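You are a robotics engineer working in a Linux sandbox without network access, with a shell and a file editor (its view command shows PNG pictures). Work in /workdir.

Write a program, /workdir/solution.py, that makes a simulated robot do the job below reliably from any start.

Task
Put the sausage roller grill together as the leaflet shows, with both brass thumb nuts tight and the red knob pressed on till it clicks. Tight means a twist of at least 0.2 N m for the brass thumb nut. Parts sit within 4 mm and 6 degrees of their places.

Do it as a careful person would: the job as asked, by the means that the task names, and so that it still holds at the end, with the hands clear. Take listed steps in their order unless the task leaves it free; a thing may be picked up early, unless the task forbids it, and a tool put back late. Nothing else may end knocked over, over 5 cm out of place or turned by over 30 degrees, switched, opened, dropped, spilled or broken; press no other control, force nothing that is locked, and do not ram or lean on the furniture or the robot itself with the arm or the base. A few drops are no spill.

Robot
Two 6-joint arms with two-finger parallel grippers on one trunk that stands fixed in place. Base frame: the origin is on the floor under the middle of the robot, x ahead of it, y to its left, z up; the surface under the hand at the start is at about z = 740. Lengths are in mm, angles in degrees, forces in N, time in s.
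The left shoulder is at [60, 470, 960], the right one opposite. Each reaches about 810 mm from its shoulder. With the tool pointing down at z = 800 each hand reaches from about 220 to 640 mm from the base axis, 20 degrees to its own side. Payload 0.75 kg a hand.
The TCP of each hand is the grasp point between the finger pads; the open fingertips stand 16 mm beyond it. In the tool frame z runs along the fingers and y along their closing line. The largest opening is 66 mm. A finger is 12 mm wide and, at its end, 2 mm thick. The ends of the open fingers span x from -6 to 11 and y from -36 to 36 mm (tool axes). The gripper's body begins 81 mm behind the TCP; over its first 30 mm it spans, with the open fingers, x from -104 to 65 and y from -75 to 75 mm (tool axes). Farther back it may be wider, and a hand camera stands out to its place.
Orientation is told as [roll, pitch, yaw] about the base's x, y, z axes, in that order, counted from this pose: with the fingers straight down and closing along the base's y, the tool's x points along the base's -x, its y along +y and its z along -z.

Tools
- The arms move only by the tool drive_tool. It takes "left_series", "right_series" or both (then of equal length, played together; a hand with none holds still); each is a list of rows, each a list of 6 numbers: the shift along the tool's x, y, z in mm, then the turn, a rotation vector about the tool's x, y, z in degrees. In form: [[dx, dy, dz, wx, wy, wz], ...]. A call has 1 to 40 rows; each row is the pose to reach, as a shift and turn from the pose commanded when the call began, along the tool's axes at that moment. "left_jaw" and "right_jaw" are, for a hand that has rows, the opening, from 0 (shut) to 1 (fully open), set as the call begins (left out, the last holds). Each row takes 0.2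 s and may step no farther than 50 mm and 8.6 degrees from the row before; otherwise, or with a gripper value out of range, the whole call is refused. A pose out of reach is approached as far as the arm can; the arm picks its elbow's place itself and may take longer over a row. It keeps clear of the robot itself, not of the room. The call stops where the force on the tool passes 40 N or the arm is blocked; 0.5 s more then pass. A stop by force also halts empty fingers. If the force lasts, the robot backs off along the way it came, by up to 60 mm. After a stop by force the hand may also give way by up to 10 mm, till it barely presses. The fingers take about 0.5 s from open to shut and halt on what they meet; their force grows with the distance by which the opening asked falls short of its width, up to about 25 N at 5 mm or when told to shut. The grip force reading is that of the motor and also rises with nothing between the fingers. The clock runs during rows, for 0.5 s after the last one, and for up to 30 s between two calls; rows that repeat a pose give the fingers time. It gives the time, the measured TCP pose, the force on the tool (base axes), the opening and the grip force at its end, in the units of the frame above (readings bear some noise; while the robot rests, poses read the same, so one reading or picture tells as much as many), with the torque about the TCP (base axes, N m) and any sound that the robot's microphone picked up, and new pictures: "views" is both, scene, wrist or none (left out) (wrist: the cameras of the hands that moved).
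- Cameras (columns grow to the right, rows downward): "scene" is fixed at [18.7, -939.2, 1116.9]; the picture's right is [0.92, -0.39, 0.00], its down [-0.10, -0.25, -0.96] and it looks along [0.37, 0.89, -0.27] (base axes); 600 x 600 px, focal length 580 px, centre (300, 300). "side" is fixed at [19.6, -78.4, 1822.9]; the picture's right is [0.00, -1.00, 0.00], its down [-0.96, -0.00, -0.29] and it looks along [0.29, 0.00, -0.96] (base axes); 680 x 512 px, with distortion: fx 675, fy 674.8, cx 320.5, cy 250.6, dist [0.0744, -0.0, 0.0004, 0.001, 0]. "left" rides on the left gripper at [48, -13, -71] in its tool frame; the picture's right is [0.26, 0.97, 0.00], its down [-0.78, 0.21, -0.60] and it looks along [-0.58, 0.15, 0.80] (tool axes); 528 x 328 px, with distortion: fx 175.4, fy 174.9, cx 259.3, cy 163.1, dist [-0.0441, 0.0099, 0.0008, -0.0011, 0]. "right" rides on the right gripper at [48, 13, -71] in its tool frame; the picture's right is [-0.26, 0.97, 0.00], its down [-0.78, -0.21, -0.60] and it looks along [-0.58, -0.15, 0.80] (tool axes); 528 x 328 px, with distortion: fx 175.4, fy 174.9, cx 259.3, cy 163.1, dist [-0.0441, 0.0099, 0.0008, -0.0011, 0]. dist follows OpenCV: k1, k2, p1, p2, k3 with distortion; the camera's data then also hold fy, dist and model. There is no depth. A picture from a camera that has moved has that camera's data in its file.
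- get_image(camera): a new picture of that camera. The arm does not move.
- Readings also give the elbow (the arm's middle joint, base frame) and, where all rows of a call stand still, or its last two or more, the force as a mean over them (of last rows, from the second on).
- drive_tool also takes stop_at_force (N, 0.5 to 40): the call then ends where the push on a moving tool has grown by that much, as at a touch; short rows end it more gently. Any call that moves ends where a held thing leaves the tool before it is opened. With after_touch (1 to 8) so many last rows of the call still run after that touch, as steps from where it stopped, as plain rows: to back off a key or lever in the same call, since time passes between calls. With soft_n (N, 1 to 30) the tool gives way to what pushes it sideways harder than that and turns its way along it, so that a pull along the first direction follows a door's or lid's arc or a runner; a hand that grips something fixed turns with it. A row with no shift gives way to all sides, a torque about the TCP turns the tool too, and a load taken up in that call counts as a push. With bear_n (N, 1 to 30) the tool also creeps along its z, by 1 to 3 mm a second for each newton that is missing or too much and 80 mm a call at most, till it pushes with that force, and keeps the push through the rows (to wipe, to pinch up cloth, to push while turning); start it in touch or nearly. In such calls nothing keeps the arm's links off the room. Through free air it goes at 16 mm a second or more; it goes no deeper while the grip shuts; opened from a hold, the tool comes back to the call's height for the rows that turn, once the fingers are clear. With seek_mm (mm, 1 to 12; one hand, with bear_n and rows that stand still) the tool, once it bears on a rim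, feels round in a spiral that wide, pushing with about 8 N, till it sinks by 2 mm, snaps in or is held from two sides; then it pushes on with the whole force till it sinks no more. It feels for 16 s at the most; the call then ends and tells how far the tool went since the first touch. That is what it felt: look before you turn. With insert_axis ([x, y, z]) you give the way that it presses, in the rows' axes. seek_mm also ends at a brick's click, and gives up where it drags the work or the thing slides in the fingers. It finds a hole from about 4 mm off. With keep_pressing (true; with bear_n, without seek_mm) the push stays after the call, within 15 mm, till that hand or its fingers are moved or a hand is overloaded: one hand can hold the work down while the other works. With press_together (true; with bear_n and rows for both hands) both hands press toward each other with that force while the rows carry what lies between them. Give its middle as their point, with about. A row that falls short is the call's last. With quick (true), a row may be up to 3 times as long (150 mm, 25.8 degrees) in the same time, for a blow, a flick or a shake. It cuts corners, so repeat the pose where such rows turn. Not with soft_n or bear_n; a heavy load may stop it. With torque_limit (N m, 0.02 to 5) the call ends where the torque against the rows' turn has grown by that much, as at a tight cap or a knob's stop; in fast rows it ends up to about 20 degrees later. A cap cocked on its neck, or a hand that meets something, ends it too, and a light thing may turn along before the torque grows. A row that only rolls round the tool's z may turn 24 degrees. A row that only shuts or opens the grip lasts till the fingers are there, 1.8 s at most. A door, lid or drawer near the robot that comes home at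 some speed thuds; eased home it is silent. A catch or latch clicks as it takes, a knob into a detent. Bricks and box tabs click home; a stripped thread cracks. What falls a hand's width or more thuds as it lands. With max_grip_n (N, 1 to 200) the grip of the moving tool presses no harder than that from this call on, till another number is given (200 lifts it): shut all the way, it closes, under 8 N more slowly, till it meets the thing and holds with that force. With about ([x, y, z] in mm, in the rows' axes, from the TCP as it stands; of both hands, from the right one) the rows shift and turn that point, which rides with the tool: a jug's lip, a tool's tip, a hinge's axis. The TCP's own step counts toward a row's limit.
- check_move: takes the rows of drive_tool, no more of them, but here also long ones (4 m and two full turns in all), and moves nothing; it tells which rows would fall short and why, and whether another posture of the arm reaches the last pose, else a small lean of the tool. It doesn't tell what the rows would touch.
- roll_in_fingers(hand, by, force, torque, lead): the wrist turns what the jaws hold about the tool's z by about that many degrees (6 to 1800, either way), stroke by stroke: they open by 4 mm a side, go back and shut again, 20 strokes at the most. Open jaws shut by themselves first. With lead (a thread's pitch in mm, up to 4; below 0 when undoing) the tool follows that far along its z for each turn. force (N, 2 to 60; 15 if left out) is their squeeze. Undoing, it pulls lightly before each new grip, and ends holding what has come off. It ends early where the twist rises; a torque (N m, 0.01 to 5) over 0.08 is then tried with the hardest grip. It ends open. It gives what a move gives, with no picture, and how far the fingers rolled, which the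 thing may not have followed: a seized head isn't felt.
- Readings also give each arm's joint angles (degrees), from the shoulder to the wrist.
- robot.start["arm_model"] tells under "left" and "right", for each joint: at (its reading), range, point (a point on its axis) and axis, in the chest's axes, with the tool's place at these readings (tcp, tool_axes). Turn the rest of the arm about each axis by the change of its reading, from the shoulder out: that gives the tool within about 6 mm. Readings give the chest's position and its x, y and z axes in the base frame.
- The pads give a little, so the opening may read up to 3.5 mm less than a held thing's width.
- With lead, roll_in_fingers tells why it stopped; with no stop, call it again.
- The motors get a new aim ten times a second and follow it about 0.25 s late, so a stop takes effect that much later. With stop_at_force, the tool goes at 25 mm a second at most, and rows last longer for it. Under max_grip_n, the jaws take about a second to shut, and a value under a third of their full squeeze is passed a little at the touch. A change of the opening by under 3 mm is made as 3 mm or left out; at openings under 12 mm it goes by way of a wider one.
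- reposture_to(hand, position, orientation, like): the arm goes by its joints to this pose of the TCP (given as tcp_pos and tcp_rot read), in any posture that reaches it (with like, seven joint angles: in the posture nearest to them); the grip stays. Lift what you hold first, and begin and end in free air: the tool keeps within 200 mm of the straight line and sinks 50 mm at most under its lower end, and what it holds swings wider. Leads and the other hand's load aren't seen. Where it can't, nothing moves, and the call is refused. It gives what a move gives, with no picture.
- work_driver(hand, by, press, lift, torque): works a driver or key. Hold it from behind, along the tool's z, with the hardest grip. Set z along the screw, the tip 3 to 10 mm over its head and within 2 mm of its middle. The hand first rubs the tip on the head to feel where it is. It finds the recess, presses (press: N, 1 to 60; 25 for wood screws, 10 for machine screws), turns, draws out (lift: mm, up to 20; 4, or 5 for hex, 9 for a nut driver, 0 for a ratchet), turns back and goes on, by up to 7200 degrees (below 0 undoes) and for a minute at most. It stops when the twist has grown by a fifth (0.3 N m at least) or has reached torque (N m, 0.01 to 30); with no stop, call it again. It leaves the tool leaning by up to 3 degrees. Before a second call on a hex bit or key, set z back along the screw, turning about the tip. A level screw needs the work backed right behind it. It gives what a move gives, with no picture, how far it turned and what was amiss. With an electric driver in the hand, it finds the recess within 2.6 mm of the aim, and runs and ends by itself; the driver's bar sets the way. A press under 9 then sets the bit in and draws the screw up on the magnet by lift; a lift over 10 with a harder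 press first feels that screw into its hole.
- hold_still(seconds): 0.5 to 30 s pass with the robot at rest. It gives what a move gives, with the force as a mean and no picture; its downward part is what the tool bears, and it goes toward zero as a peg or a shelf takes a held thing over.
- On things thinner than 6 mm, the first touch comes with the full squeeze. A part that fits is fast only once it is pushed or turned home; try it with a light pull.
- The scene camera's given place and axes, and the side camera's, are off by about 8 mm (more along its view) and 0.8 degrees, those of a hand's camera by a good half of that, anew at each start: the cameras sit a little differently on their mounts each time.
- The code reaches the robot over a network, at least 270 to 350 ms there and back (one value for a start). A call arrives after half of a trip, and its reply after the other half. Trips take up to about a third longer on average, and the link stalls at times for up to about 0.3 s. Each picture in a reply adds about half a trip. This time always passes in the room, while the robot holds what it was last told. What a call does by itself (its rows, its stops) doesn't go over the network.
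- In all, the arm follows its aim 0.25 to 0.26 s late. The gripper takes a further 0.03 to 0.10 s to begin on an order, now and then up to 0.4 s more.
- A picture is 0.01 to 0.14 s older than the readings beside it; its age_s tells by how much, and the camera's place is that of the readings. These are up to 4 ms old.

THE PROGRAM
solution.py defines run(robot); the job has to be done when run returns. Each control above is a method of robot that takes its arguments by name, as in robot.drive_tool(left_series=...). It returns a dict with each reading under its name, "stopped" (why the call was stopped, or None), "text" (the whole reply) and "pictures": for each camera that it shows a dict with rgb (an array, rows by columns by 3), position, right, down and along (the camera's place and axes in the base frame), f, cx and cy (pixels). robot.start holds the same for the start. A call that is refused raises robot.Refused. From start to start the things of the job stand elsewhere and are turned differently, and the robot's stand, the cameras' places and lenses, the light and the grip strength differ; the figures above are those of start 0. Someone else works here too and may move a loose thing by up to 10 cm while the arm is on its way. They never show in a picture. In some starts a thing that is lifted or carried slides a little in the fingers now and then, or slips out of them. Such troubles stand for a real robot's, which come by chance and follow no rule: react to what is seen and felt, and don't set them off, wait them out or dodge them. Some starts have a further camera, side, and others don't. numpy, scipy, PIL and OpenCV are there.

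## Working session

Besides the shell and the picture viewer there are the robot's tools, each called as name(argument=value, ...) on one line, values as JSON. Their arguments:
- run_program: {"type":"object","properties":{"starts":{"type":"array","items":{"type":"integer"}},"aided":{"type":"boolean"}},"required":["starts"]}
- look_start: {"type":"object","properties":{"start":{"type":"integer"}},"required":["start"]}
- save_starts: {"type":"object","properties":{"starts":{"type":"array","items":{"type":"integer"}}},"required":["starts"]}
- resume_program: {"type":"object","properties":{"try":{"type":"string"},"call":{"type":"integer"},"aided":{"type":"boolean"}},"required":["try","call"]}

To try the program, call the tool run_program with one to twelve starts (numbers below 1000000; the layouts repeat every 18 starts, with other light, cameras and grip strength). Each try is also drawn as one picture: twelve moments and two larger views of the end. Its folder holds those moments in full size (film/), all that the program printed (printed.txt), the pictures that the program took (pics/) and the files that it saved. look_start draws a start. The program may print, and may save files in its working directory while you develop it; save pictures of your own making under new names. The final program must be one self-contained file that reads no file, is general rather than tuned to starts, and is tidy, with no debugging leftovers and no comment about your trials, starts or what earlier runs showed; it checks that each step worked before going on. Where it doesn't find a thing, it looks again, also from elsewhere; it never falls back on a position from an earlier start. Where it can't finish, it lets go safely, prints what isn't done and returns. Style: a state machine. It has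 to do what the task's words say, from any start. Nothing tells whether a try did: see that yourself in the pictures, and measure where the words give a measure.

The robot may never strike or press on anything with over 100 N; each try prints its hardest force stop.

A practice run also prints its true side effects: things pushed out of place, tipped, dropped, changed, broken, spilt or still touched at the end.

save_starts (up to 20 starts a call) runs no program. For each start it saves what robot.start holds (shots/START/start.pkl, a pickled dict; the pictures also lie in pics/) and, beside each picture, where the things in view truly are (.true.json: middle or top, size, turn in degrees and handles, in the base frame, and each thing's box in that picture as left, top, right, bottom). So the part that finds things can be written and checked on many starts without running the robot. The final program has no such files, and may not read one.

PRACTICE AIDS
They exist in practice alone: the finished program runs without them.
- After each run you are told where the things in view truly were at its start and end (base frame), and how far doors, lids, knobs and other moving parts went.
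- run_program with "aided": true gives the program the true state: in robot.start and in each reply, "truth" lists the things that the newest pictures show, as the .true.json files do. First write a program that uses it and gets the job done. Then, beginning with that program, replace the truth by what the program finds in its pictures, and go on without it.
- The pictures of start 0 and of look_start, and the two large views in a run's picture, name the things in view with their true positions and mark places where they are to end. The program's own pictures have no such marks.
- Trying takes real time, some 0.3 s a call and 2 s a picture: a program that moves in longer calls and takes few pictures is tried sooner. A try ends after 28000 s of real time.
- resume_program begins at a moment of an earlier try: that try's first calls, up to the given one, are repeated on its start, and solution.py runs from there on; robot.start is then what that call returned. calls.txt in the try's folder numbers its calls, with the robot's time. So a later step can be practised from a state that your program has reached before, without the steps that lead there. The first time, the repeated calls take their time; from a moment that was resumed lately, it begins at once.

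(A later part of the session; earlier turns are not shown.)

```bash
cd /workdir; cat src/i_handling.py src/k_machine.py
```

```text
# ---------------------------------------------------------------- picking up, passing on and putting down

IN_HAND, THIN = np.array([1.0, 0.3, 1.0, 0.7, 2.0, 0.7]), 6.0


class Handler(Cell):
    """Takes parts up, and changes the grip on them."""

    def close_in(self, thing, stance):
        """From the standoff: brings the open fingers round a part and shuts them on it."""
        arm, grip = stance.arm, stance.grip
        arm.move(*(thing.pose @ grip.pose @ frame(-back * Z) for back in (STANDOFF - 8, 14)), speed=0.5)
        if not self.look(arm, thing):
            raise Trouble(f"the {thing.kind} is no longer between the fingers")
        arm.move(thing.pose @ grip.pose, speed=0.15)
        arm.settle(thing.pose @ grip.pose, within=(0.9, 0.9, 1.5))
        tool = inverse(thing.pose) @ arm.pose
        if norm((tool - grip.pose)[:3, 3]) > 4:
            raise Trouble(f"the fingers did not get to the {thing.kind}")
        arm.grip(0, rows=4)
        log('  gripped', thing.kind, arm.opening, difference(tool, grip.pose).round(1))
        if not -4 < arm.opening - grip.width < 2.5:
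            raise Trouble(f"the grip on the {thing.kind} missed")
        closing, arm.gripped = grip.pose[:3, 1], arm.opening
        tool = frame(tool[:3, 3] - closing * (closing @ (tool - grip.pose)[:3, 3]), swing(tool[:3, 1], closing) @ tool[:3, :3])
        self.world.put(thing, inverse(tool), IN_HAND, arm)

    def pick(self, thing, stance):
        arm, grip = stance.arm, stance.grip
        thing.local = thing.local @ inverse(thing.pose) @ stance.place
        self.attempt = arm, stance.place @ grip.pose
        self.travel(arm, stance.place @ grip.pose @ frame(-STANDOFF * Z), jaw=gape(grip, PICK_SPARE))
        if not self.look(arm, thing, MAY_HAVE_MOVED):
            raise Trouble(f"the {thing.kind} has been moved")
        if self.clearance(arm, thing.pose @ grip.pose, gape(grip, PICK_SPARE), [thing]) < -2:
            raise Trouble(f"there is no room for the fingers at the {thing.kind}")
        self.close_in(thing, stance)
        arm.move(shifted(arm.pose, PICK_LIFT * Z), speed=0.4)
        self.check_load(thing)

    def check_load(self, thing):
        """Sees how a part lies in the fingers by now. The pan may sag where it is held by its wall, which does no harm."""
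        arm = thing.holder
        if arm.lost_hold:
            raise Dropped(f"the {thing.kind} is no longer in the fingers")
        if arm.gripped < THIN:
            self.look(arm, thing, MAY_HAVE_SLID._replace(needed=0.48))
        elif not self.look(arm, thing, MAY_HAVE_SLID):
            raise Trouble(f"the {thing.kind} has shifted in the fingers")

    def let_go(self, thing, opening, holder=None):
        """Opens the fingers, wider than asked where there is room, and draws them back."""
        arm = thing.holder
        self.world.attach(thing, holder)
        roomy = [wider for wider in opening + np.array([4, 9, 14]) if self.clearance(arm, arm.pose, wider, [thing]) > 2.5]
        arm.grip(max(roomy, default=opening))
        arm.move(arm.pose @ frame(-STANDOFF * Z), speed=0.5)

    def hand_over(self, thing, give, take):
        giver, taker = give.arm, take.arm
        held, wanted = give.place @ inverse(thing.local), take.place @ take.grip.pose
        self.travel(taker, shifted(wanted @ frame(-80 * Z), 90 * taker.side * Y), alone=True, jaw=take.grip.width + 24)
        self.travel(giver, shifted(held, 70 * giver.side * Y), alone=True)
        giver.move(held)
        self.check_load(thing)
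        thing.local = thing.local @ inverse(give.place) @ take.place
        if gap_between(giver.outfit(), taker.outfit(thing.pose @ take.grip.pose)) < 2:
            raise Trouble(f"the {thing.kind} has slid too far to be passed on")
        taker.move(thing.pose @ take.grip.pose @ frame(-80 * Z), thing.pose @ take.grip.pose @ frame(-STANDOFF * Z))
        if not self.look(taker, thing, MAY_HAVE_SLID):
            raise Trouble(f"the {thing.kind} was not seen in the other hand")
        self.close_in(thing, take)
        giver.grip(give.grip.width + 16)
        giver.move(giver.pose @ frame(-70 * Z), shifted(giver.pose @ frame(-80 * Z), 90 * giver.side * Y))
        self.check_load(thing)
        self.park(giver)

    def put_down(self, thing, stance):
        arm, tool = stance.arm, stance.place @ stance.grip.pose
        lowest = apply(tool @ thing.local, thing.shape.skin)[:, 2].min()
        self.travel(arm, shifted(tool, max(BOARD_TOP + 25 - lowest, 10) * Z))
        if self.look(arm, thing, MAY_HAVE_SLID) and norm(difference(tool @ thing.local, stance.place)[3:]) < 8:
            tool = stance.place @ inverse(thing.local)
        if arm.move(shifted(tool, -1 * Z), speed=0.15, stop_at_force=25):
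            arm.settle(tool, within=(1.5, 1.5, 1.5), tries=3)
        if arm.force[2] > 12:
            arm.move(shifted(arm.pose, 0.7 * Z), speed=0.15)
        place = shifted(stance.place, (arm.pose - tool)[:3, 3] * (1, 1, 0))
        self.let_go(thing, gape(stance.grip, 12))
        self.world.put(thing, place, resting(2, 1.5))
        if not self.look(arm, thing, MAY_HAVE_MOVED):
            self.locate(thing)

    def back_off(self, arm):
        """Opens a hand that carries nothing, and draws it back from whatever it is at."""
        if not self.load(arm):
            if arm.opening > 5:
                arm.grip(min(arm.opening + 8, OPEN))
            arm.move(arm.pose @ frame(-STANDOFF * Z), speed=0.5)


# ---------------------------------------------------------------- the state machine

# A step of the leaflet: the part's seat on the body, the (cost, shift) pairs at which it may be let go,
# and how far from its seat, along the body's axes, a part may be that only needs pushing or turning home.
Step = collections.namedtuple("Step", "name kind seat releases slack")
PAN_SEAT, KNOB_SEAT = frame((-1, BAY_MIDDLE, BAY_FLOOR)), frame((*SPINDLE[:2], 61.5))
SEATED, MOST_TRIES = (3.0, 3.0, 2.8), 8


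def leaflet(back_first):
    yield Step("the pan", "pan", PAN_SEAT, ((0, -1.5 * X), (1.5, -10 * X), (2.5, -42 * X)), (70, 5, 4))
    for number, x in enumerate(SLOTS[::-1] if back_first else SLOTS, 1):
        yield Step(f"roller {number}", "roller", frame((x, BAY_MIDDLE, SLOT_BOTTOM + PIN_RADIUS)), ((0, 0 * X),), SEATED)
    for number, y in enumerate(WALLS, 1):
        yield Step(f"bar {number}", "bar", frame((0, y, WALL_TOP)), ((0, 0 * X),), SEATED)
    for number, y in enumerate(WALLS, 1):
        yield Step(f"nut {number}", "nut", frame((-STUD_X, y, WALL_TOP + BAR_HEIGHT)), ((0, THREAD * Z),), (2.5, 2.5, 10.5))
    yield Step("the knob", "knob", KNOB_SEAT, ((0, 1.5 * Z), (2, 7.5 * Z)), (2.5, 2.5, 10))


class Assembly(Fitter):
    """Each state is a method that gives the next state."""

    def __init__(self, robot):
        super().__init__(robot)
        self.refused, self.steps, self.fitted = robot.Refused, list(leaflet(True)), []
        self.thing, self.stance, self.trouble = None, None, None
        self.tries, self.detours = 0, 0

    @property
    def step(self):
        return self.steps[0]

    def run(self):
        state = self.take_stock
        while state:
            log('==', state.__name__, self.steps[:1] and self.step.name, self.left.reply['t'], 'call', self.left.robot.n)
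            try:
                state = state()
            except (Trouble, self.refused) as trouble:
                print(f"Trouble in {state.__name__}: {trouble}")
                log(f"TROUBLE in {state.__name__}: {trouble}")
                self.trouble, self.tries = trouble, self.tries + 1
                self.failures += [self.attempt] if self.attempt else []
                self.attempt = None
                save(self.left.robot, f'trouble{self.left.robot.n}', self)
                state = self.recover if self.tries < MOST_TRIES else self.withdraw if self.tries < MOST_TRIES + 3 else self.report

    def take_stock(self):
        self.survey()
        self.steps = list(leaflet(self.body.pose[:2, 0] @ (1, 0.5) > 0))
        if ONLY: self.steps = [s for s in self.steps if s.name in ONLY or s.kind in ONLY]
        return self.choose

    def choose(self):
        """Takes on the next step, with the nearest part that can be brought to its place."""
        self.thing, self.attempt, self.failures, self.tries, self.detours = None, None, [], 0, 0
        if self.steps: save(self.left.robot, self.step.name.replace(' ', ''), self)
        return self.fetch if self.steps else self.inspect

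    def fetch(self):
        fit, seat = FITS[self.step.kind], self.body.pose @ self.step.seat
        loose = [thing for thing in self.world.all(self.step.kind) if thing not in self.fitted]
        goals = [(cost, self.body.pose @ shifted(self.step.seat, shift)) for cost, shift in self.step.releases]
        for self.thing in sorted(loose, key=lambda thing: (thing is not self.thing, norm(thing.position - seat[:3, 3]))):
            if not self.thing.known:
                self.locate(self.thing)
            if self.thing.kind == "knob":
                self.tell_ends(self.thing)
            plan = Planner(self, self.thing).plan(goals, fit.lift, fit.spare, 3 + 8 * self.detours)
            if plan and (plan[-1] or self.detours < MOST_TRIES):
                break
        else:
            raise Trouble(f"no way was found to bring {self.step.name} to its place")
        pick, *changes, place = plan
        log('plan', [(s.arm.name[0], round(angle_between((s.place @ s.grip.pose)[:3, 2], -Z)), s.grip.pose[:3, 3].round().tolist()) for s in plan if s])
        self.stance = place and place._replace(place=inverse(self.body.pose) @ place.place)
        self.pick(self.thing, pick)
        if not place:
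            self.detours += 1
            self.put_down(self.thing, *changes)
            return self.fetch
        if changes:
            self.hand_over(self.thing, *changes)
        return self.fit

    def fit(self):
        thing = self.thing
        self.sounds.clear()
        seen = self.insert(thing, self.stance)
        log('  released', seen, self.misses(thing, self.stance.place).round(1).tolist())
        if not (seen and self.sits(thing, self.step.seat, self.step.slack)):
            self.confirm(thing, LIKELY_SEATED)
            log('  confirmed', self.misses(thing, self.stance.place).round(1).tolist())
            if not self.sits(thing, self.step.seat, self.step.slack):
                raise Trouble(f"{self.step.name} is not in its place")
        save(self.left.robot, self.step.name.replace(' ', '') + 'in', self)
        return self.fasten

    def fasten(self):
        thing, seat = self.thing, self.step.seat
        if thing.kind == "pan" and not self.sits(thing, seat, (2.5, 5, 4)):
            self.slide_home(thing, seat)
        if thing.kind == "nut" and not self.screw(thing, seat):
            raise Trouble(f"{self.step.name} did not get tight")
        if thing.kind == "knob" and not self.press(thing):
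            raise Trouble("the knob did not click")
        return self.check

    def check(self):
        thing, seat = self.thing, self.step.seat
        if not self.sits(thing, seat, SEATED):
            self.confirm(thing, LIKELY_SEATED)
        log('  checked', (thing.local[:3, 3] - seat[:3, 3]).round(1))
        if not self.sits(thing, seat, SEATED):
            raise Trouble(f"{self.step.name} is not home")
        print(f"Done: {self.steps.pop(0).name}")
        self.fitted.append(thing)
        return self.choose

    def inspect(self):
        """Nothing holds the pan, so at the end it is seen to once more."""
        (pan,) = self.world.all("pan")
        self.confirm(self.body)
        if self.world.track(self.looker, pan, LIKELY_SEATED) and not self.sits(pan, PAN_SEAT, SEATED):
            self.slide_home(pan, PAN_SEAT)
        log('  inspected', self.misses(pan, PAN_SEAT).round(1).tolist())
        return self.withdraw

    def free_hands(self):
        """Gets both hands clear, and puts down what one still carries."""
        for arm in self.arms:
            load = self.load(arm)
            if load and (isinstance(self.trouble, Dropped) or arm.lost_hold):
                self.world.attach(load, None)
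                load.known = False
        for arm in sorted(self.arms, key=lambda arm: bool(self.load(arm))):
            self.back_off(arm)
            load = self.load(arm)
            if load:
                self.put_down(load, Planner(self, load).set_aside(arm))

    def found_at_seat(self, thing):
        """Whether a part that is nowhere on the board has dropped into its place."""
        place = shifted(self.step.seat, self.step.releases[0][1])
        places = [self.body.pose @ shifted(place, -back * X) for back in np.arange(0, self.step.slack[0] + 5, 10)]
        return (self.view(places[0][:3, 3], CLOSE_LOOK[thing.kind])
                and self.world.choose(self.looker, thing, [(place, resting(3, 1)) for place in places], 0.62))

    def recover(self):
        """After a trouble: sees anew where the body and the part are, and goes on from there."""
        self.free_hands()
        if not all(thing.met for thing in self.world.things):
            return self.take_stock
        self.confirm(self.body)
        if not self.thing:
            return self.fetch if self.steps else self.withdraw
        if self.thing.holder is self.cradle:
            self.confirm(self.cradle)
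        try:
            self.confirm(self.thing, LIKELY_SEATED if self.thing.holder is self.body else MAY_HAVE_MOVED)
        except Trouble:
            if not self.found_at_seat(self.thing):
                raise
        if self.sits(self.thing, self.step.seat, self.step.slack):
            self.world.attach(self.thing, self.body)
            return self.fasten
        return self.fetch

    def withdraw(self):
        if self.steps:
            self.free_hands()
        for arm in self.arms:
            self.park(arm)
        return self.report

    def report(self):
        print("Not done: " + ", ".join(step.name for step in self.steps) if self.steps else "The grill is put together.")


def run(robot):
    Assembly(robot).run()
```

```bash
cd /workdir; cat src/f_world.py src/g_cell.py
```

```text
# ---------------------------------------------------------------- what is known of the world

JOINT_DOUBT = [1.2, 0.8, 0.8, 3.5, 2.5, 3.0]
BASE_DOUBT = [4.0, 4.0, 2.5, 0.5, 0.5, 0.3]
SLACK_DOUBT = np.array([0.7, 0.7, 0.6, 0.25, 0.25, 0.15])
MOUNT_DOUBT = [3.0, 3.0, 3.0, 0.3, 0.3, 0.3]
TABLE_RIM = np.array([55.0, 140.0])
CHART_ORIGIN, CHART_CELLS, CELL = np.array([160.0, -720.0]), (160, 350), 4.0
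# For each kind: the inset of its probes and the yaws to try them at.
SEARCH = {"board": (14, range(-90, 90, 2)), "body": (6, range(-90, 90, 6)), "pan": (4, range(-180, 180, 4)),
          "cradle": (4, range(-90, 90, 3)), "roller": (3, range(-90, 90, 4)), "bar": (3, range(-90, 90, 3)),
          "nut": (3, (0,)), "knob": (3, (0,))}
# The ways of lying, as yaw and roll, and the slides along a long part, that the probes cannot tell apart.
ALIKE = {"body": [(yaw, 0) for yaw in range(0, 360, 15)], "bar": [(0, 0), (0, 90)],
         "nut": [(0, 0), (0, 180), *itertools.product(range(0, 360, 30), (56, 90))],
         "knob": [(0, 0), *itertools.product(range(0, 180, 30), (90,))]}
SLIDES = {"roller": np.outer((0, -9, 9, -18, 18), Y), "bar": np.outer((0, -9, 9), X)}
# What a material stands out against, and the further doubt about a roller that lies on the cradle but not in a seat.
BACKDROPS = {STEEL: (BLUE, WOOD), BLACK: (BLUE, NOTHING, WOOD), RED: (BLUE, NOTHING, WOOD)}
ON_THE_RAILS = np.array([0, 0, 5, 4, 4, 0])


def resting(shift, yaw):
    """The doubt about a thing that lies flat."""
    return np.array([shift, shift, 0.3, 0.15, 0.15, yaw])


# How far a part may have moved, in steps; the share of its edges that has to fit; and what a further step has to add.
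Doubt = collections.namedtuple("Doubt", "steps needed bias")
UNMOVED = Doubt([np.zeros(6)], 0.3, 0.0)
MAY_HAVE_MOVED = Doubt([resting(1.5, 1), resting(7, 5)], 0.42, 0.0)
LIKELY_UNMOVED = Doubt([resting(0.3, 0.1), resting(7, 5)], 0.33, 0.12)
MAY_HAVE_SLID = Doubt([(1.0, 0, 1.0, 0.35, 2.0, 0.35), (5.0, 0, 5.0, 0.5, 8.0, 0.5)], 0.28, 0.0)
LIKELY_SEATED = Doubt([(0.5, 0.5, 0.4, 0.2, 0.2, 0.3), (4, 4, 8, 4, 4, 3)], 0.42, 0.1)


def carried(basis, start, end):
    """A twist about the point start, told about the point end."""
    return np.r_[basis[:3] + np.cross(basis[3:].T * RAD, end - start).T, basis[3:]]


def probes(things, inset):
    """Spots on top of some (shape, pose) pairs just inside their outline, and just outside it: x, y, z, material, sign."""
    eye = 1e5 * Z
    half = np.max([np.abs(apply(pose, shape.points)[:, :2]).max(0) for shape, pose in things], axis=0) + inset + 12
    grid = np.stack(np.meshgrid(*(np.arange(-h, h, 2.0) for h in half), [0], indexing="ij"), -1)[:, :, 0]
    depth, material, _ = (a.reshape(grid.shape[:2]) for a in cast_all(things, eye, unit(grid.reshape(-1, 3) - eye)))
    height, main = np.maximum(1e5 - depth, -20), np.bincount(material[material > 0]).argmax()
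    inward, outward = (2 * cv2.distanceTransform(m.astype(np.uint8), cv2.DIST_L2, 3) for m in (material > 0, material == 0))
    groups = [(np.abs(inward - inset - 2) <= 2) & (material == main), (inward >= inset) & (material != main)]
    groups = [np.c_[grid[g][:, :2], height[g], material[g], np.ones(g.sum())] for g in groups]
    ring, nearby = np.abs(outward - inset - 3) <= 2, cv2.dilate(height, np.ones((inset + 7, inset + 7)))
    groups.append(np.c_[grid[ring][:, :2], nearby[ring], np.tile([main, -1], (ring.sum(), 1))])
    shuffle = np.random.default_rng(0).permutation
    return np.concatenate([shuffle(group)[:count] for group, count in zip(groups, (60, 16, 60))])


class Thing:
    """A part, whose pose is kept in the frame of whatever holds it: an arm, another part or the room."""

    def __init__(self, kind, slot):
        self.kind, self.shape, self.slot = kind, SHAPES[kind], slot
        self.local, self.holder, self.known, self.met = np.eye(4), None, False, False
        self.agreement, self.seen, self.signs_of_tightness = 0.0, 0, 0

    @property
    def pose(self):
        return self.local if self.holder is None else self.holder.pose @ self.local

    @property
    def position(self):
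        return self.pose[:3, 3]

    @property
    def middle(self):
        return apply(self.pose, (self.shape.low + self.shape.high) / 2)


class World:
    """A Kalman filter over the arms' errors and the parts' poses, fed with edges in the hands' pictures."""

    def __init__(self, arms, kinds):
        self.arms = arms
        for index, arm in enumerate(arms):
            arm.slot = 24 * index
        self.things = [Thing(kind, 24 * len(arms) + 6 * index) for index, kind in enumerate(kinds)]
        doubts = np.r_[np.tile(np.r_[JOINT_DOUBT, BASE_DOUBT, SLACK_DOUBT, MOUNT_DOUBT], len(arms)), np.ones(6 * len(kinds))]
        self.covariance = np.diag(doubts ** 2)

    def all(self, kind):
        return [thing for thing in self.things if thing.kind == kind]

    def known(self):
        return [thing for thing in self.things if thing.known and getattr(thing.holder, "known", True)]

    def family(self, thing):
        """A part, and those that it carries."""
        return [thing] + [other for other in self.things if other.holder is thing and other.known]

    def basis(self, item):
        """The twist of a part or a tool, about its origin, for each number of the state."""
        basis = np.zeros((6, len(self.covariance)))
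        if isinstance(item, Arm):
            pose, rates = forward(item.base, item.joints + item.offsets)
            basis[:, item.slot:item.slot + 18] = np.c_[rates, carried(np.eye(6), item.base[:3, 3], pose[:3, 3]), np.eye(6)]
        elif item is not None:
            holder = np.eye(4) if item.holder is None else item.holder.pose
            basis = carried(self.basis(item.holder), holder[:3, 3], item.position)
            basis[:, item.slot:item.slot + 6] = np.kron(np.eye(2), holder[:3, :3])
        return basis

    def camera_basis(self, arm):
        basis = carried(self.basis(arm), arm.pose[:3, 3], arm.camera[:3, 3])
        basis[:, arm.slot + 18:arm.slot + 24] = np.kron(np.eye(2), arm.pose[:3, :3])
        return basis

    def correct(self, step):
        for arm in self.arms:
            offsets, base, slack, mount = step[arm.slot:arm.slot + 24].reshape(4, 6)
            arm.offsets, arm.slack = arm.offsets + offsets, arm.slack + slack
            arm.base, arm.mount = nudged(arm.base, base), nudged(arm.mount, mount)
        for thing in self.things:
            thing.local = nudged(thing.local, step[thing.slot:thing.slot + 6])

    def snapshot(self):
        return self.covariance.copy(), [(item, dict(vars(item))) for item in (*self.arms, *self.things)]

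    def restore(self, snapshot):
        self.covariance = snapshot[0].copy()
        for item, values in snapshot[1]:
            vars(item).update(values)

    def keep_best(self, trials):
        """Runs some trials that give a merit or None, each from the same state, and keeps the best. Tells whether there was one."""
        before, best = self.snapshot(), (-np.inf, None)
        for merit in trials:
            if merit is not None and merit > best[0]:
                best = merit, self.snapshot()
            self.restore(before)
        self.restore(best[1] or before)
        return best[1] is not None

    def put(self, thing, pose, doubt, holder=None):
        """Starts afresh with a part's pose, given in the frame of its holder."""
        span = slice(thing.slot, thing.slot + 6)
        self.covariance[span], self.covariance[:, span] = 0, 0
        thing.local, thing.holder, thing.known, thing.met = pose, holder, True, True
        self.loosen(thing, doubt)

    def loosen(self, thing, doubt):
        """Allows for a part having moved, along the axes of its holder."""
        span = slice(thing.slot, thing.slot + 6)
        self.covariance[span, span] += np.diag(np.square(doubt))

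    def attach(self, thing, holder):
        """From now on the part moves with another holder."""
        pose, outer = thing.pose, np.eye(4) if holder is None else holder.pose
        relative = self.basis(thing) - carried(self.basis(holder), outer[:3, 3], pose[:3, 3])
        change = np.eye(len(self.covariance))
        change[thing.slot:thing.slot + 6] = np.kron(np.eye(2), outer[:3, :3].T) @ relative
        self.covariance = change @ self.covariance @ change.T
        thing.local, thing.holder = inverse(outer) @ pose, holder

    def age(self, arm):
        """What the joint offsets do not explain fades as the arm moves on."""
        moved = difference(arm.reading, arm.seen_from)
        keep = 0.96 * np.exp(-norm(moved[:3]) / 200 - norm(moved[3:]) / 120)
        span = slice(arm.slot + 12, arm.slot + 18)
        self.covariance[span] *= keep
        self.covariance[:, span] *= keep
        self.covariance[span, span] += np.diag(SLACK_DOUBT ** 2 * (1 - keep ** 2))
        arm.slack, arm.seen_from = arm.slack * keep, arm.reading

    def scenery(self):
        """Shape, pose and owner of all that may be in view."""
        return ([(thing.shape, thing.pose, thing) for thing in self.known()]
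                + [(shape, pose, arm) for arm in self.arms for shape, pose in arm.outfit()])

    def edges(self, arm, group):
        """The edges of some parts or fingers in the arm's picture, and how they shift with the state."""
        scene = [entry for entry in self.scenery() if entry[0] is not HAND or entry[2] is not arm]
        wanted = [i for i, (shape, _, owner) in enumerate(scene) if owner in group and shape is not HAND]
        edges = Edges(arm.picture, arm.camera, [entry[:2] for entry in scene], wanted)
        rates = -edges.jacobian(arm.camera[:3, 3]) @ self.camera_basis(arm)
        for index in np.unique(edges.owner):
            owner, rows = scene[index][2], edges.owner == index
            rates[rows] += edges.jacobian(owner.pose[:3, 3])[rows] @ self.basis(owner)
        edges.owners = np.array([entry[2] for entry in scene], object)[edges.owner]
        return edges, rates

    def match(self, arm, group, needed=0.3, aside=None):
        """Fits a group to the arm's picture, maybe beginning some way aside. Gives the merit, or None and changes nothing."""
        before = self.snapshot()
        values, vectors = np.linalg.eigh(self.covariance)
        root = vectors * np.sqrt(np.maximum(values, 1e-10))
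        moved, reach = np.zeros(len(root)), None
        if aside is not None:
            apart = self.basis(group[0]) - carried(self.camera_basis(arm), arm.camera[:3, 3], group[0].position)
            moved = np.linalg.pinv(apart[:2] @ root) @ aside[:2]
            self.correct(root @ moved)
        for thing in group:
            thing.seen, thing.agreement = 0, 0.0
        while True:
            edges, rates = self.edges(arm, group)
            if len(rates) < 8:
                self.restore(before)
                return None
            rates = rates @ root
            first = reach is None
            reach = np.clip(2.5 * np.percentile(np.linalg.norm(rates, axis=1), 85) + 2, 4, 36) if first else max(4, reach / 3)
            strength, ways = np.linalg.eigh(rates.T @ rates / len(rates))
            ways = ways[:, strength > min(strength[-1] / 2, (0.4 if reach > 4 else 0.02) ** 2)]
            edges.search(arm.picture, reach)
            step, gained = edges.solve(rates @ ways, -moved @ ways, np.eye(ways.shape[1]), np.geomspace(reach / 3.5, 0.8, 8),
                                       starts=int(min(120, reach ** 2 / 4)) if first and reach > 4 else 1)
            moved += ways @ step
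            self.correct(root @ ways @ step)
            if reach <= 4:
                break
        worth = np.where(edges.telling, 1.0, 0.25)
        report = [(item, worth[edges.owners == item].sum(), (worth * edges.weight)[edges.owners == item].sum()) for item in group]
        fits = (worth @ edges.weight) / worth.sum() >= needed
        if fits:
            spread = root @ ways
            self.covariance -= spread @ (np.eye(len(gained)) - np.linalg.inv(np.eye(len(gained)) + gained)) @ spread.T
        else:
            self.restore(before)
        for item, seen, agreed in report:
            item.seen, item.agreement = seen, agreed / max(seen, 1e-6)
        self.last_edges = edges
        return worth @ (edges.weight - 0.4) - moved @ moved if fits else None

    def find_fingers(self, arm):
        """Finds how a camera sits on its mount from where its picture shows the fingers."""
        def trial(shift):
            arm.mount = arm.mount @ frame(shift)
            return None if self.match(arm, [arm]) is None else arm.agreement

        self.keep_best(map(trial, itertools.product((-4, 0, 4), (-4, 0, 4), (-12, -6, 0, 6, 12))))
        log('  fingers', arm.name, round(arm.agreement, 2))

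    def observe(self, arm, but=None):
        """Works in what the arm's newest picture shows of its fingers, and of the known parts but one."""
        self.age(arm)
        if not any(thing.holder is arm for thing in self.things):
            self.match(arm, [arm])
        settled = [thing for thing in self.known() if not but or but not in (thing, thing.holder)]
        if settled:
            self.match(arm, settled)

    def track(self, arm, thing, doubt):
        """Fits a part that may have moved, and tells whether it was seen."""
        def trial(rank):
            self.loosen(thing, doubt.steps[rank])
            old = thing.local  # DEV
            merit = self.match(arm, self.family(thing), doubt.needed)
            log(f'      track {thing.kind} {rank} {thing.agreement:.2f}/{thing.seen:.0f}', merit and round(merit, 1), difference(thing.local, old).round(1))
            return merit and merit - rank * (3.5 + doubt.bias * sum(member.seen for member in self.family(thing)))

        return self.keep_best(map(trial, range(len(doubt.steps))))

    def candidates(self, arm, thing, count):
        """The places where the colours in the arm's picture suit a part best, as (x, y, yaw)."""
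        picture, camera = arm.picture, arm.camera
        height, (inset, yaws) = BOARD_TOP + ROLLER_RADIUS * (thing.kind == "roller"), SEARCH[thing.kind]
        yaws = np.add(yaws, yaw_of(thing.pose))
        outline = [(other.shape, other.local) for other in self.family(thing)[1:]]
        if thing.kind != "cradle" or len(outline) < 3:
            outline.append((thing.shape, np.eye(4)))
        spots = probes(outline, inset)
        coarse = np.stack(np.meshgrid(np.arange(2, picture.width, 4), np.arange(2, picture.height, 4)), -1)
        scene = [(shape, pose) for shape, pose, owner in self.scenery() if owner is not thing and shape is not HAND]
        behind = cast_all(scene, camera[:3, 3], picture.rays(coarse.reshape(-1, 2)) @ camera[:3, :3].T)[1]

        @functools.cache
        def votes(material):
            telling = np.isin(behind, BACKDROPS.get(material, (BLUE, NOTHING)))
            telling = cv2.resize(telling.reshape(coarse.shape[:2]).astype(np.float32), (picture.width, picture.height))
            return np.where(picture.looks_like(material), telling, -telling)

        cells = CHART_ORIGIN + CELL * np.indices(CHART_CELLS).reshape(2, -1).T
        pad = int(np.linalg.norm(spots[:, :2], axis=1).max() / CELL) + 2

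        @functools.cache
        def chart(material, z):
            local = apply(inverse(camera), np.c_[cells, np.full(len(cells), z)])
            pixels = picture.project(local)
            layer = picture.read(votes(material), pixels.reshape(*CHART_CELLS, 2))
            return np.pad(layer * (picture.shows(pixels) & (local[:, 2] > 0)).reshape(CHART_CELLS), pad)

        @functools.cache
        def evidence(material, z, sign):
            return chart(material, z) if sign > 0 else -np.minimum(chart(material, z), chart(material, BOARD_TOP))

        scores = np.zeros((len(yaws), *CHART_CELLS), np.float32)
        for score, yaw in zip(scores, yaws):
            corners = np.rint(spots[:, :3] @ turn(yaw * Z).T / CELL).astype(int) + pad
            for (i, j, _), (_, _, z, material, sign) in zip(corners, spots):
                layer = evidence(int(material), height + 6 * round(z / 6), sign)
                score += layer[i:i + CHART_CELLS[0], j:j + CHART_CELLS[1]] / len(spots)
        best, found = scores.max(0), []
        board = self.all("board")[0]
        if board.known:
            beyond = np.abs(apply(inverse(board.pose), np.c_[cells, 0 * cells[:, 0]])[:, :2]) - BOARD_HALF
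            best[(beyond > (0 if thing.kind in ("body", "cradle") else TABLE_RIM)).any(1).reshape(CHART_CELLS)] = -1
        for _ in range(count):
            i, j = np.unravel_index(cv2.blur(best, (3, 3)).argmax(), CHART_CELLS)
            found.append((float(best[i, j]), *(CHART_ORIGIN + CELL * np.array([i, j])), yaws[scores[:, i, j].argmax()]))
            best[max(i - 5, 0):i + 6, max(j - 5, 0):j + 6] = -1
        return found

    def lying(self, kind, x, y, rotation):
        """The pose of a part that lies on the board or the table with its middle over a spot."""
        shape, (board,), (cradle,) = SHAPES[kind], self.all("board"), self.all("cradle")
        if kind in ("board", "body", "pan", "cradle"):
            return frame((x, y, BOARD_TOP), rotation)
        if kind == "roller" and cradle.known and cradle.shape.gap_to_box(apply(inverse(cradle.pose), (x, y, BOARD_TOP))) < 2:
            return frame((x, y, BOARD_TOP + CRADLE_HEIGHT), rotation)
        on_board = (np.abs(apply(inverse(board.pose), (x, y, 0))[:2]) < BOARD_HALF).all()
        middle = rotation @ (shape.low + shape.high) / 2
        height = (BOARD_TOP if on_board else TABLE_TOP) - (shape.skin @ rotation[2]).min()
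        return frame((x - middle[0], y - middle[1], height), rotation)

    def choose(self, arm, thing, guesses, needed):
        """Tries several (pose, doubt) pairs for a part, and keeps the one that fits the arm's picture best."""
        def trial(pose, doubt):
            self.put(thing, pose, doubt)
            merit = self.match(arm, self.family(thing), needed)
            return merit if merit is None or gap_between([(thing.shape, thing.pose)], others) > -2.5 else None

        thing.known = False
        others = [(other.shape, other.pose) for other in self.known() if other.kind != "board"]
        return self.keep_best(itertools.starmap(trial, guesses))

    def guesses(self, kind, x, y, yaw):
        for (extra, roll), slide in itertools.product(ALIKE.get(kind, [(0, 0)]), SLIDES.get(kind, [0 * X])):
            doubt = resting(20, 6) if kind in ("board", "body") else resting(3 + SEARCH[kind][0], 3)
            if kind in ("nut", "knob") and roll % 180:
                doubt[2:] = 1, 3, 3, 12
            rotation = turn((yaw + extra) * Z) @ turn(roll * X)
            pose = self.lying(kind, *((x, y) + (rotation @ slide)[:2]), rotation)
            yield pose, doubt
            if kind == "roller" and pose[2, 3] > BOARD_TOP + ROLLER_RADIUS + 1:
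                yield shifted(pose, 7 * Z), doubt + ON_THE_RAILS

    def find(self, arm, thing):
        """Looks for a part anywhere in the arm's picture."""
        thing.known = False
        found = self.candidates(arm, thing, 3)
        least, needed = 0.3 if thing.kind in ("board", "body") else 0.45, 0.47 if thing.kind in ("body", "cradle") else 0.56
        spots = [spot for score, *spot in found if score > max(least, found[0][0] - 0.15)]
        return self.choose(arm, thing, [guess for spot in spots for guess in self.guesses(thing.kind, *spot)], needed)

    def find_board(self, arm):
        """Fits the board from several places along its length, since its long edges fit anywhere."""
        (board,), before = self.all("board"), self.snapshot()
        if not board.known:
            if not self.find(arm, board):
                return False
            found = board.pose
            self.restore(before)
            self.put(board, found, resting(150, 20))
        return self.keep_best(self.match(arm, [board], 0.58, along * board.pose[:3, 1]) for along in range(-100, 101, 25))


# ---------------------------------------------------------------- looking and travelling

KINDS = ["board", "cradle", "body", "pan", "bar", "bar", "knob", "nut", "nut"] + ["roller"] * 5
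TRAVEL_FLOOR = BOARD_TOP + 165
CLOSE_LOOK = {"body": 320, "cradle": 360, "pan": 320, "roller": 280, "bar": 300, "nut": 170, "knob": 190}
IN_CRADLE = (0.5, 2, 0.3, 0.3, 0.3, 0.5)
SIGHT = unit([-0.19, 0, 1])
VIEW_SPOTS = [(-20, 0), (-20, 280), (-50, -330), (-140, -110), (90, -380), (-140, 140), (-150, -440), (100, -140), (100, 140),
              (-150, 420), (30, -530), (100, 420)]


class Cell:
    """Both arms in the world that they know."""

    def __init__(self, robot):
        self.sounds = []
        self.left, self.right = self.arms = Arm(robot, "left", self.sounds), Arm(robot, "right", self.sounds)
        self.left.partner, self.right.partner = self.right, self.left
        self.world, self.looker, self.attempt, self.failures = World(self.arms, KINDS), None, None, []
        self.board, self.cradle, self.body = (self.world.all(kind)[0] for kind in ("board", "cradle", "body"))
        for arm in self.arms:
            self.world.find_fingers(arm)

    def load(self, arm):
        return next((thing for thing in self.world.things if thing.holder is arm), None)

    def clearance(self, arm, pose, opening, ignore=()):
        """The least gap that the hand would leave to the things around it."""
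        others = [(thing.shape, thing.pose) for thing in self.world.known() if thing not in ignore and thing.holder is not arm]
        return gap_between(arm.outfit(pose, opening), others + [(ROOM, self.board.pose)] * self.board.known)

    def travel(self, arm, pose, alone=False, **options):
        """Goes up, over everything on the board, and down to a pose."""
        def raised(pose):
            load = [(thing.shape, pose @ thing.local) for thing in self.world.things if thing.holder is arm]
            lowest = min(apply(place, shape.skin)[:, 2].min() for shape, place in arm.outfit(pose) + load)
            return shifted(pose, max(0.0, TRAVEL_FLOOR - lowest) * Z)

        if not alone and norm((arm.partner.pose - pose)[:2, 3]) < 340:
            self.park(arm.partner)
        way = [arm.begin()]
        for goal, straight in ((raised(arm.pose), True), (raised(pose), False), (pose, True)):
            if norm(difference(goal, arm.placed(way[-1]))) > 0.5:
                leg = arm.route(way[-1], goal, straight)
                way += leg if straight else [np.clip(arm.solve(raised(arm.placed(joints))), *JOINT_RANGE.T) for joints in leg]
        arm.follow(way[1:], **options)

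    def park(self, arm):
        pose = frame((330, 420 * arm.side, 1040), pointing(-15 * arm.side))
        if norm((arm.pose - pose)[:3, 3]) > 40:
            self.travel(arm, pose, alone=True)

    def viewpoint(self, arm, target, distance):
        """A pose, as steep as may be, from which a target shows clear of the fingers."""
        away = target - arm.shoulder[:3, 3]
        ways = sorted(itertools.product(range(-4, 57, 4), (1, 0.85, 0.7)), key=lambda way: way[0] - 100 * way[1])
        for tilt, share in ways:
            rotation = pointing(-15 * arm.side, tilt, np.arctan2(away[1], away[0]) / RAD)
            pose = frame(target - rotation @ (share * distance * SIGHT + arm.mount[:3, 3]), rotation)
            if arm.margin(pose) > 8 and self.clearance(arm, pose, OPEN) > 15:
                return pose
        return None

    def look(self, arm, thing=None, doubt=UNMOVED):
        """Takes a picture, and tells whether a part that may have moved was seen in it."""
        self.looker = arm
        arm.take_picture()
        self.world.observe(arm, thing)
        for t in self.world.known():  # DEV
            if thing not in (t, t.holder) and t.seen > 25 and t.agreement < 0.33: log(f'      ODD {t.kind} {t.agreement:.2f}/{t.seen:.0f}')
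        return thing is None or self.world.track(arm, thing, doubt)

    def mind(self, thing):
        """Follows the body or the cradle where it no longer fits the newest picture."""
        if thing.seen > 40 and thing.agreement < 0.45:
            if not self.world.track(self.looker, thing, LIKELY_UNMOVED) or thing.agreement < 0.24:
                raise Trouble(f"the {thing.kind} has been moved")

    def view(self, target, distance, *sought):
        """Looks at a place from above with the free hand that is nearer, and tells whether that worked."""
        for arm in sorted(self.arms, key=lambda arm: norm(arm.shoulder[:3, 3] - target) + 30 * arm.side):
            pose = None if self.load(arm) else self.viewpoint(arm, target, distance)
            if pose is not None:
                self.travel(arm, pose, jaw=OPEN)
                return self.look(arm, *sought)
        return False

    def find_board(self):
        """Has each hand in turn look over the whole board, which shows how its arm is set."""
        for arm in (self.right, self.left):
            for x, y, tilt in itertools.product((260, 320), (170, 280, 60), (6, 13)):
                self.travel(arm, frame((x, y * arm.side, 1100), pointing(-15 * arm.side, tilt)), jaw=OPEN)
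                arm.take_picture()
                self.world.observe(arm, self.board)
                if self.world.find_board(arm):
                    self.looker = arm
                    break
            else:
                raise Trouble("the board was not found")

    def spot(self, thing):
        """Looks for a part in the newest picture, and makes sure of it from right above."""
        if not self.world.find(self.looker, thing):
            return False
        thing.known = False
        log('    spotted', thing.kind, thing.middle.round(), f'{thing.agreement:.2f}/{thing.seen:.0f}')
        return self.view(thing.middle, CLOSE_LOOK[thing.kind]) and self.world.find(self.looker, thing)

    def locate(self, thing):
        """Looks for a part all over the board, beginning where it was last."""
        spots = [apply(self.board.pose, (x, y, 0)) for x, y in VIEW_SPOTS]
        if thing.met:
            last = np.r_[thing.middle[:2], BOARD_TOP]
            spots = [last] + sorted(spots, key=lambda spot: norm(spot - last))
        thing.known, thing.local, thing.holder = False, thing.pose, None
        fresh = norm(difference(self.looker.reading, self.looker.seen_from)) < 1
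        if fresh and thing is not self.body and self.spot(thing):
            return
        for distance, spot in itertools.product((370, 260), spots):
            if self.view(spot, distance) and self.spot(thing):
                return
        raise Trouble(f"the {thing.kind} was not found")

    def confirm(self, thing, doubt=MAY_HAVE_MOVED):
        """Sees whether a part is still about where it was, and looks for it if not."""
        if not (thing.known and self.view(thing.middle, CLOSE_LOOK[thing.kind], thing, doubt._replace(needed=0.45))):
            self.locate(thing)

    def tell_ends(self, knob):
        """Sees which end of a standing knob is up: only the lower one has a bore, which is dark."""
        self.confirm(knob)
        if abs(knob.pose[2, 2]) > 0.9:
            picture, top = self.looker.picture, knob.middle + KNOB_HEIGHT / 2 * Z
            rings = np.array([top + radius * heading(angle) for radius in (1, 10) for angle in range(0, 360, 45)])
            pixels = picture.project(apply(inverse(self.looker.camera), rings))
            middle, around = picture.read(picture.rgb, pixels.reshape(2, -1, 2))[..., 0]
            log('  ends', middle.round(), around.round(), knob.pose[2, 2].round())
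            if (middle.min() < 0.55 * np.median(around)) == (knob.pose[2, 2] > 0):
                knob.local = knob.local @ frame(KNOB_HEIGHT * Z, turn(180 * X))

    def survey(self):
        self.find_board()
        for roller, seat in zip(self.world.all("roller"), SEATS):
            self.world.put(roller, seat, IN_CRADLE, self.cradle)
        for thing in self.world.things:
            if not thing.known:
                self.locate(thing)
                log('  located', thing.kind, thing.middle.round(), round(yaw_of(thing.pose)), round(angle_between(thing.pose[:3, 2], Z)), f'{thing.agreement:.2f}/{thing.seen:.0f}')
```

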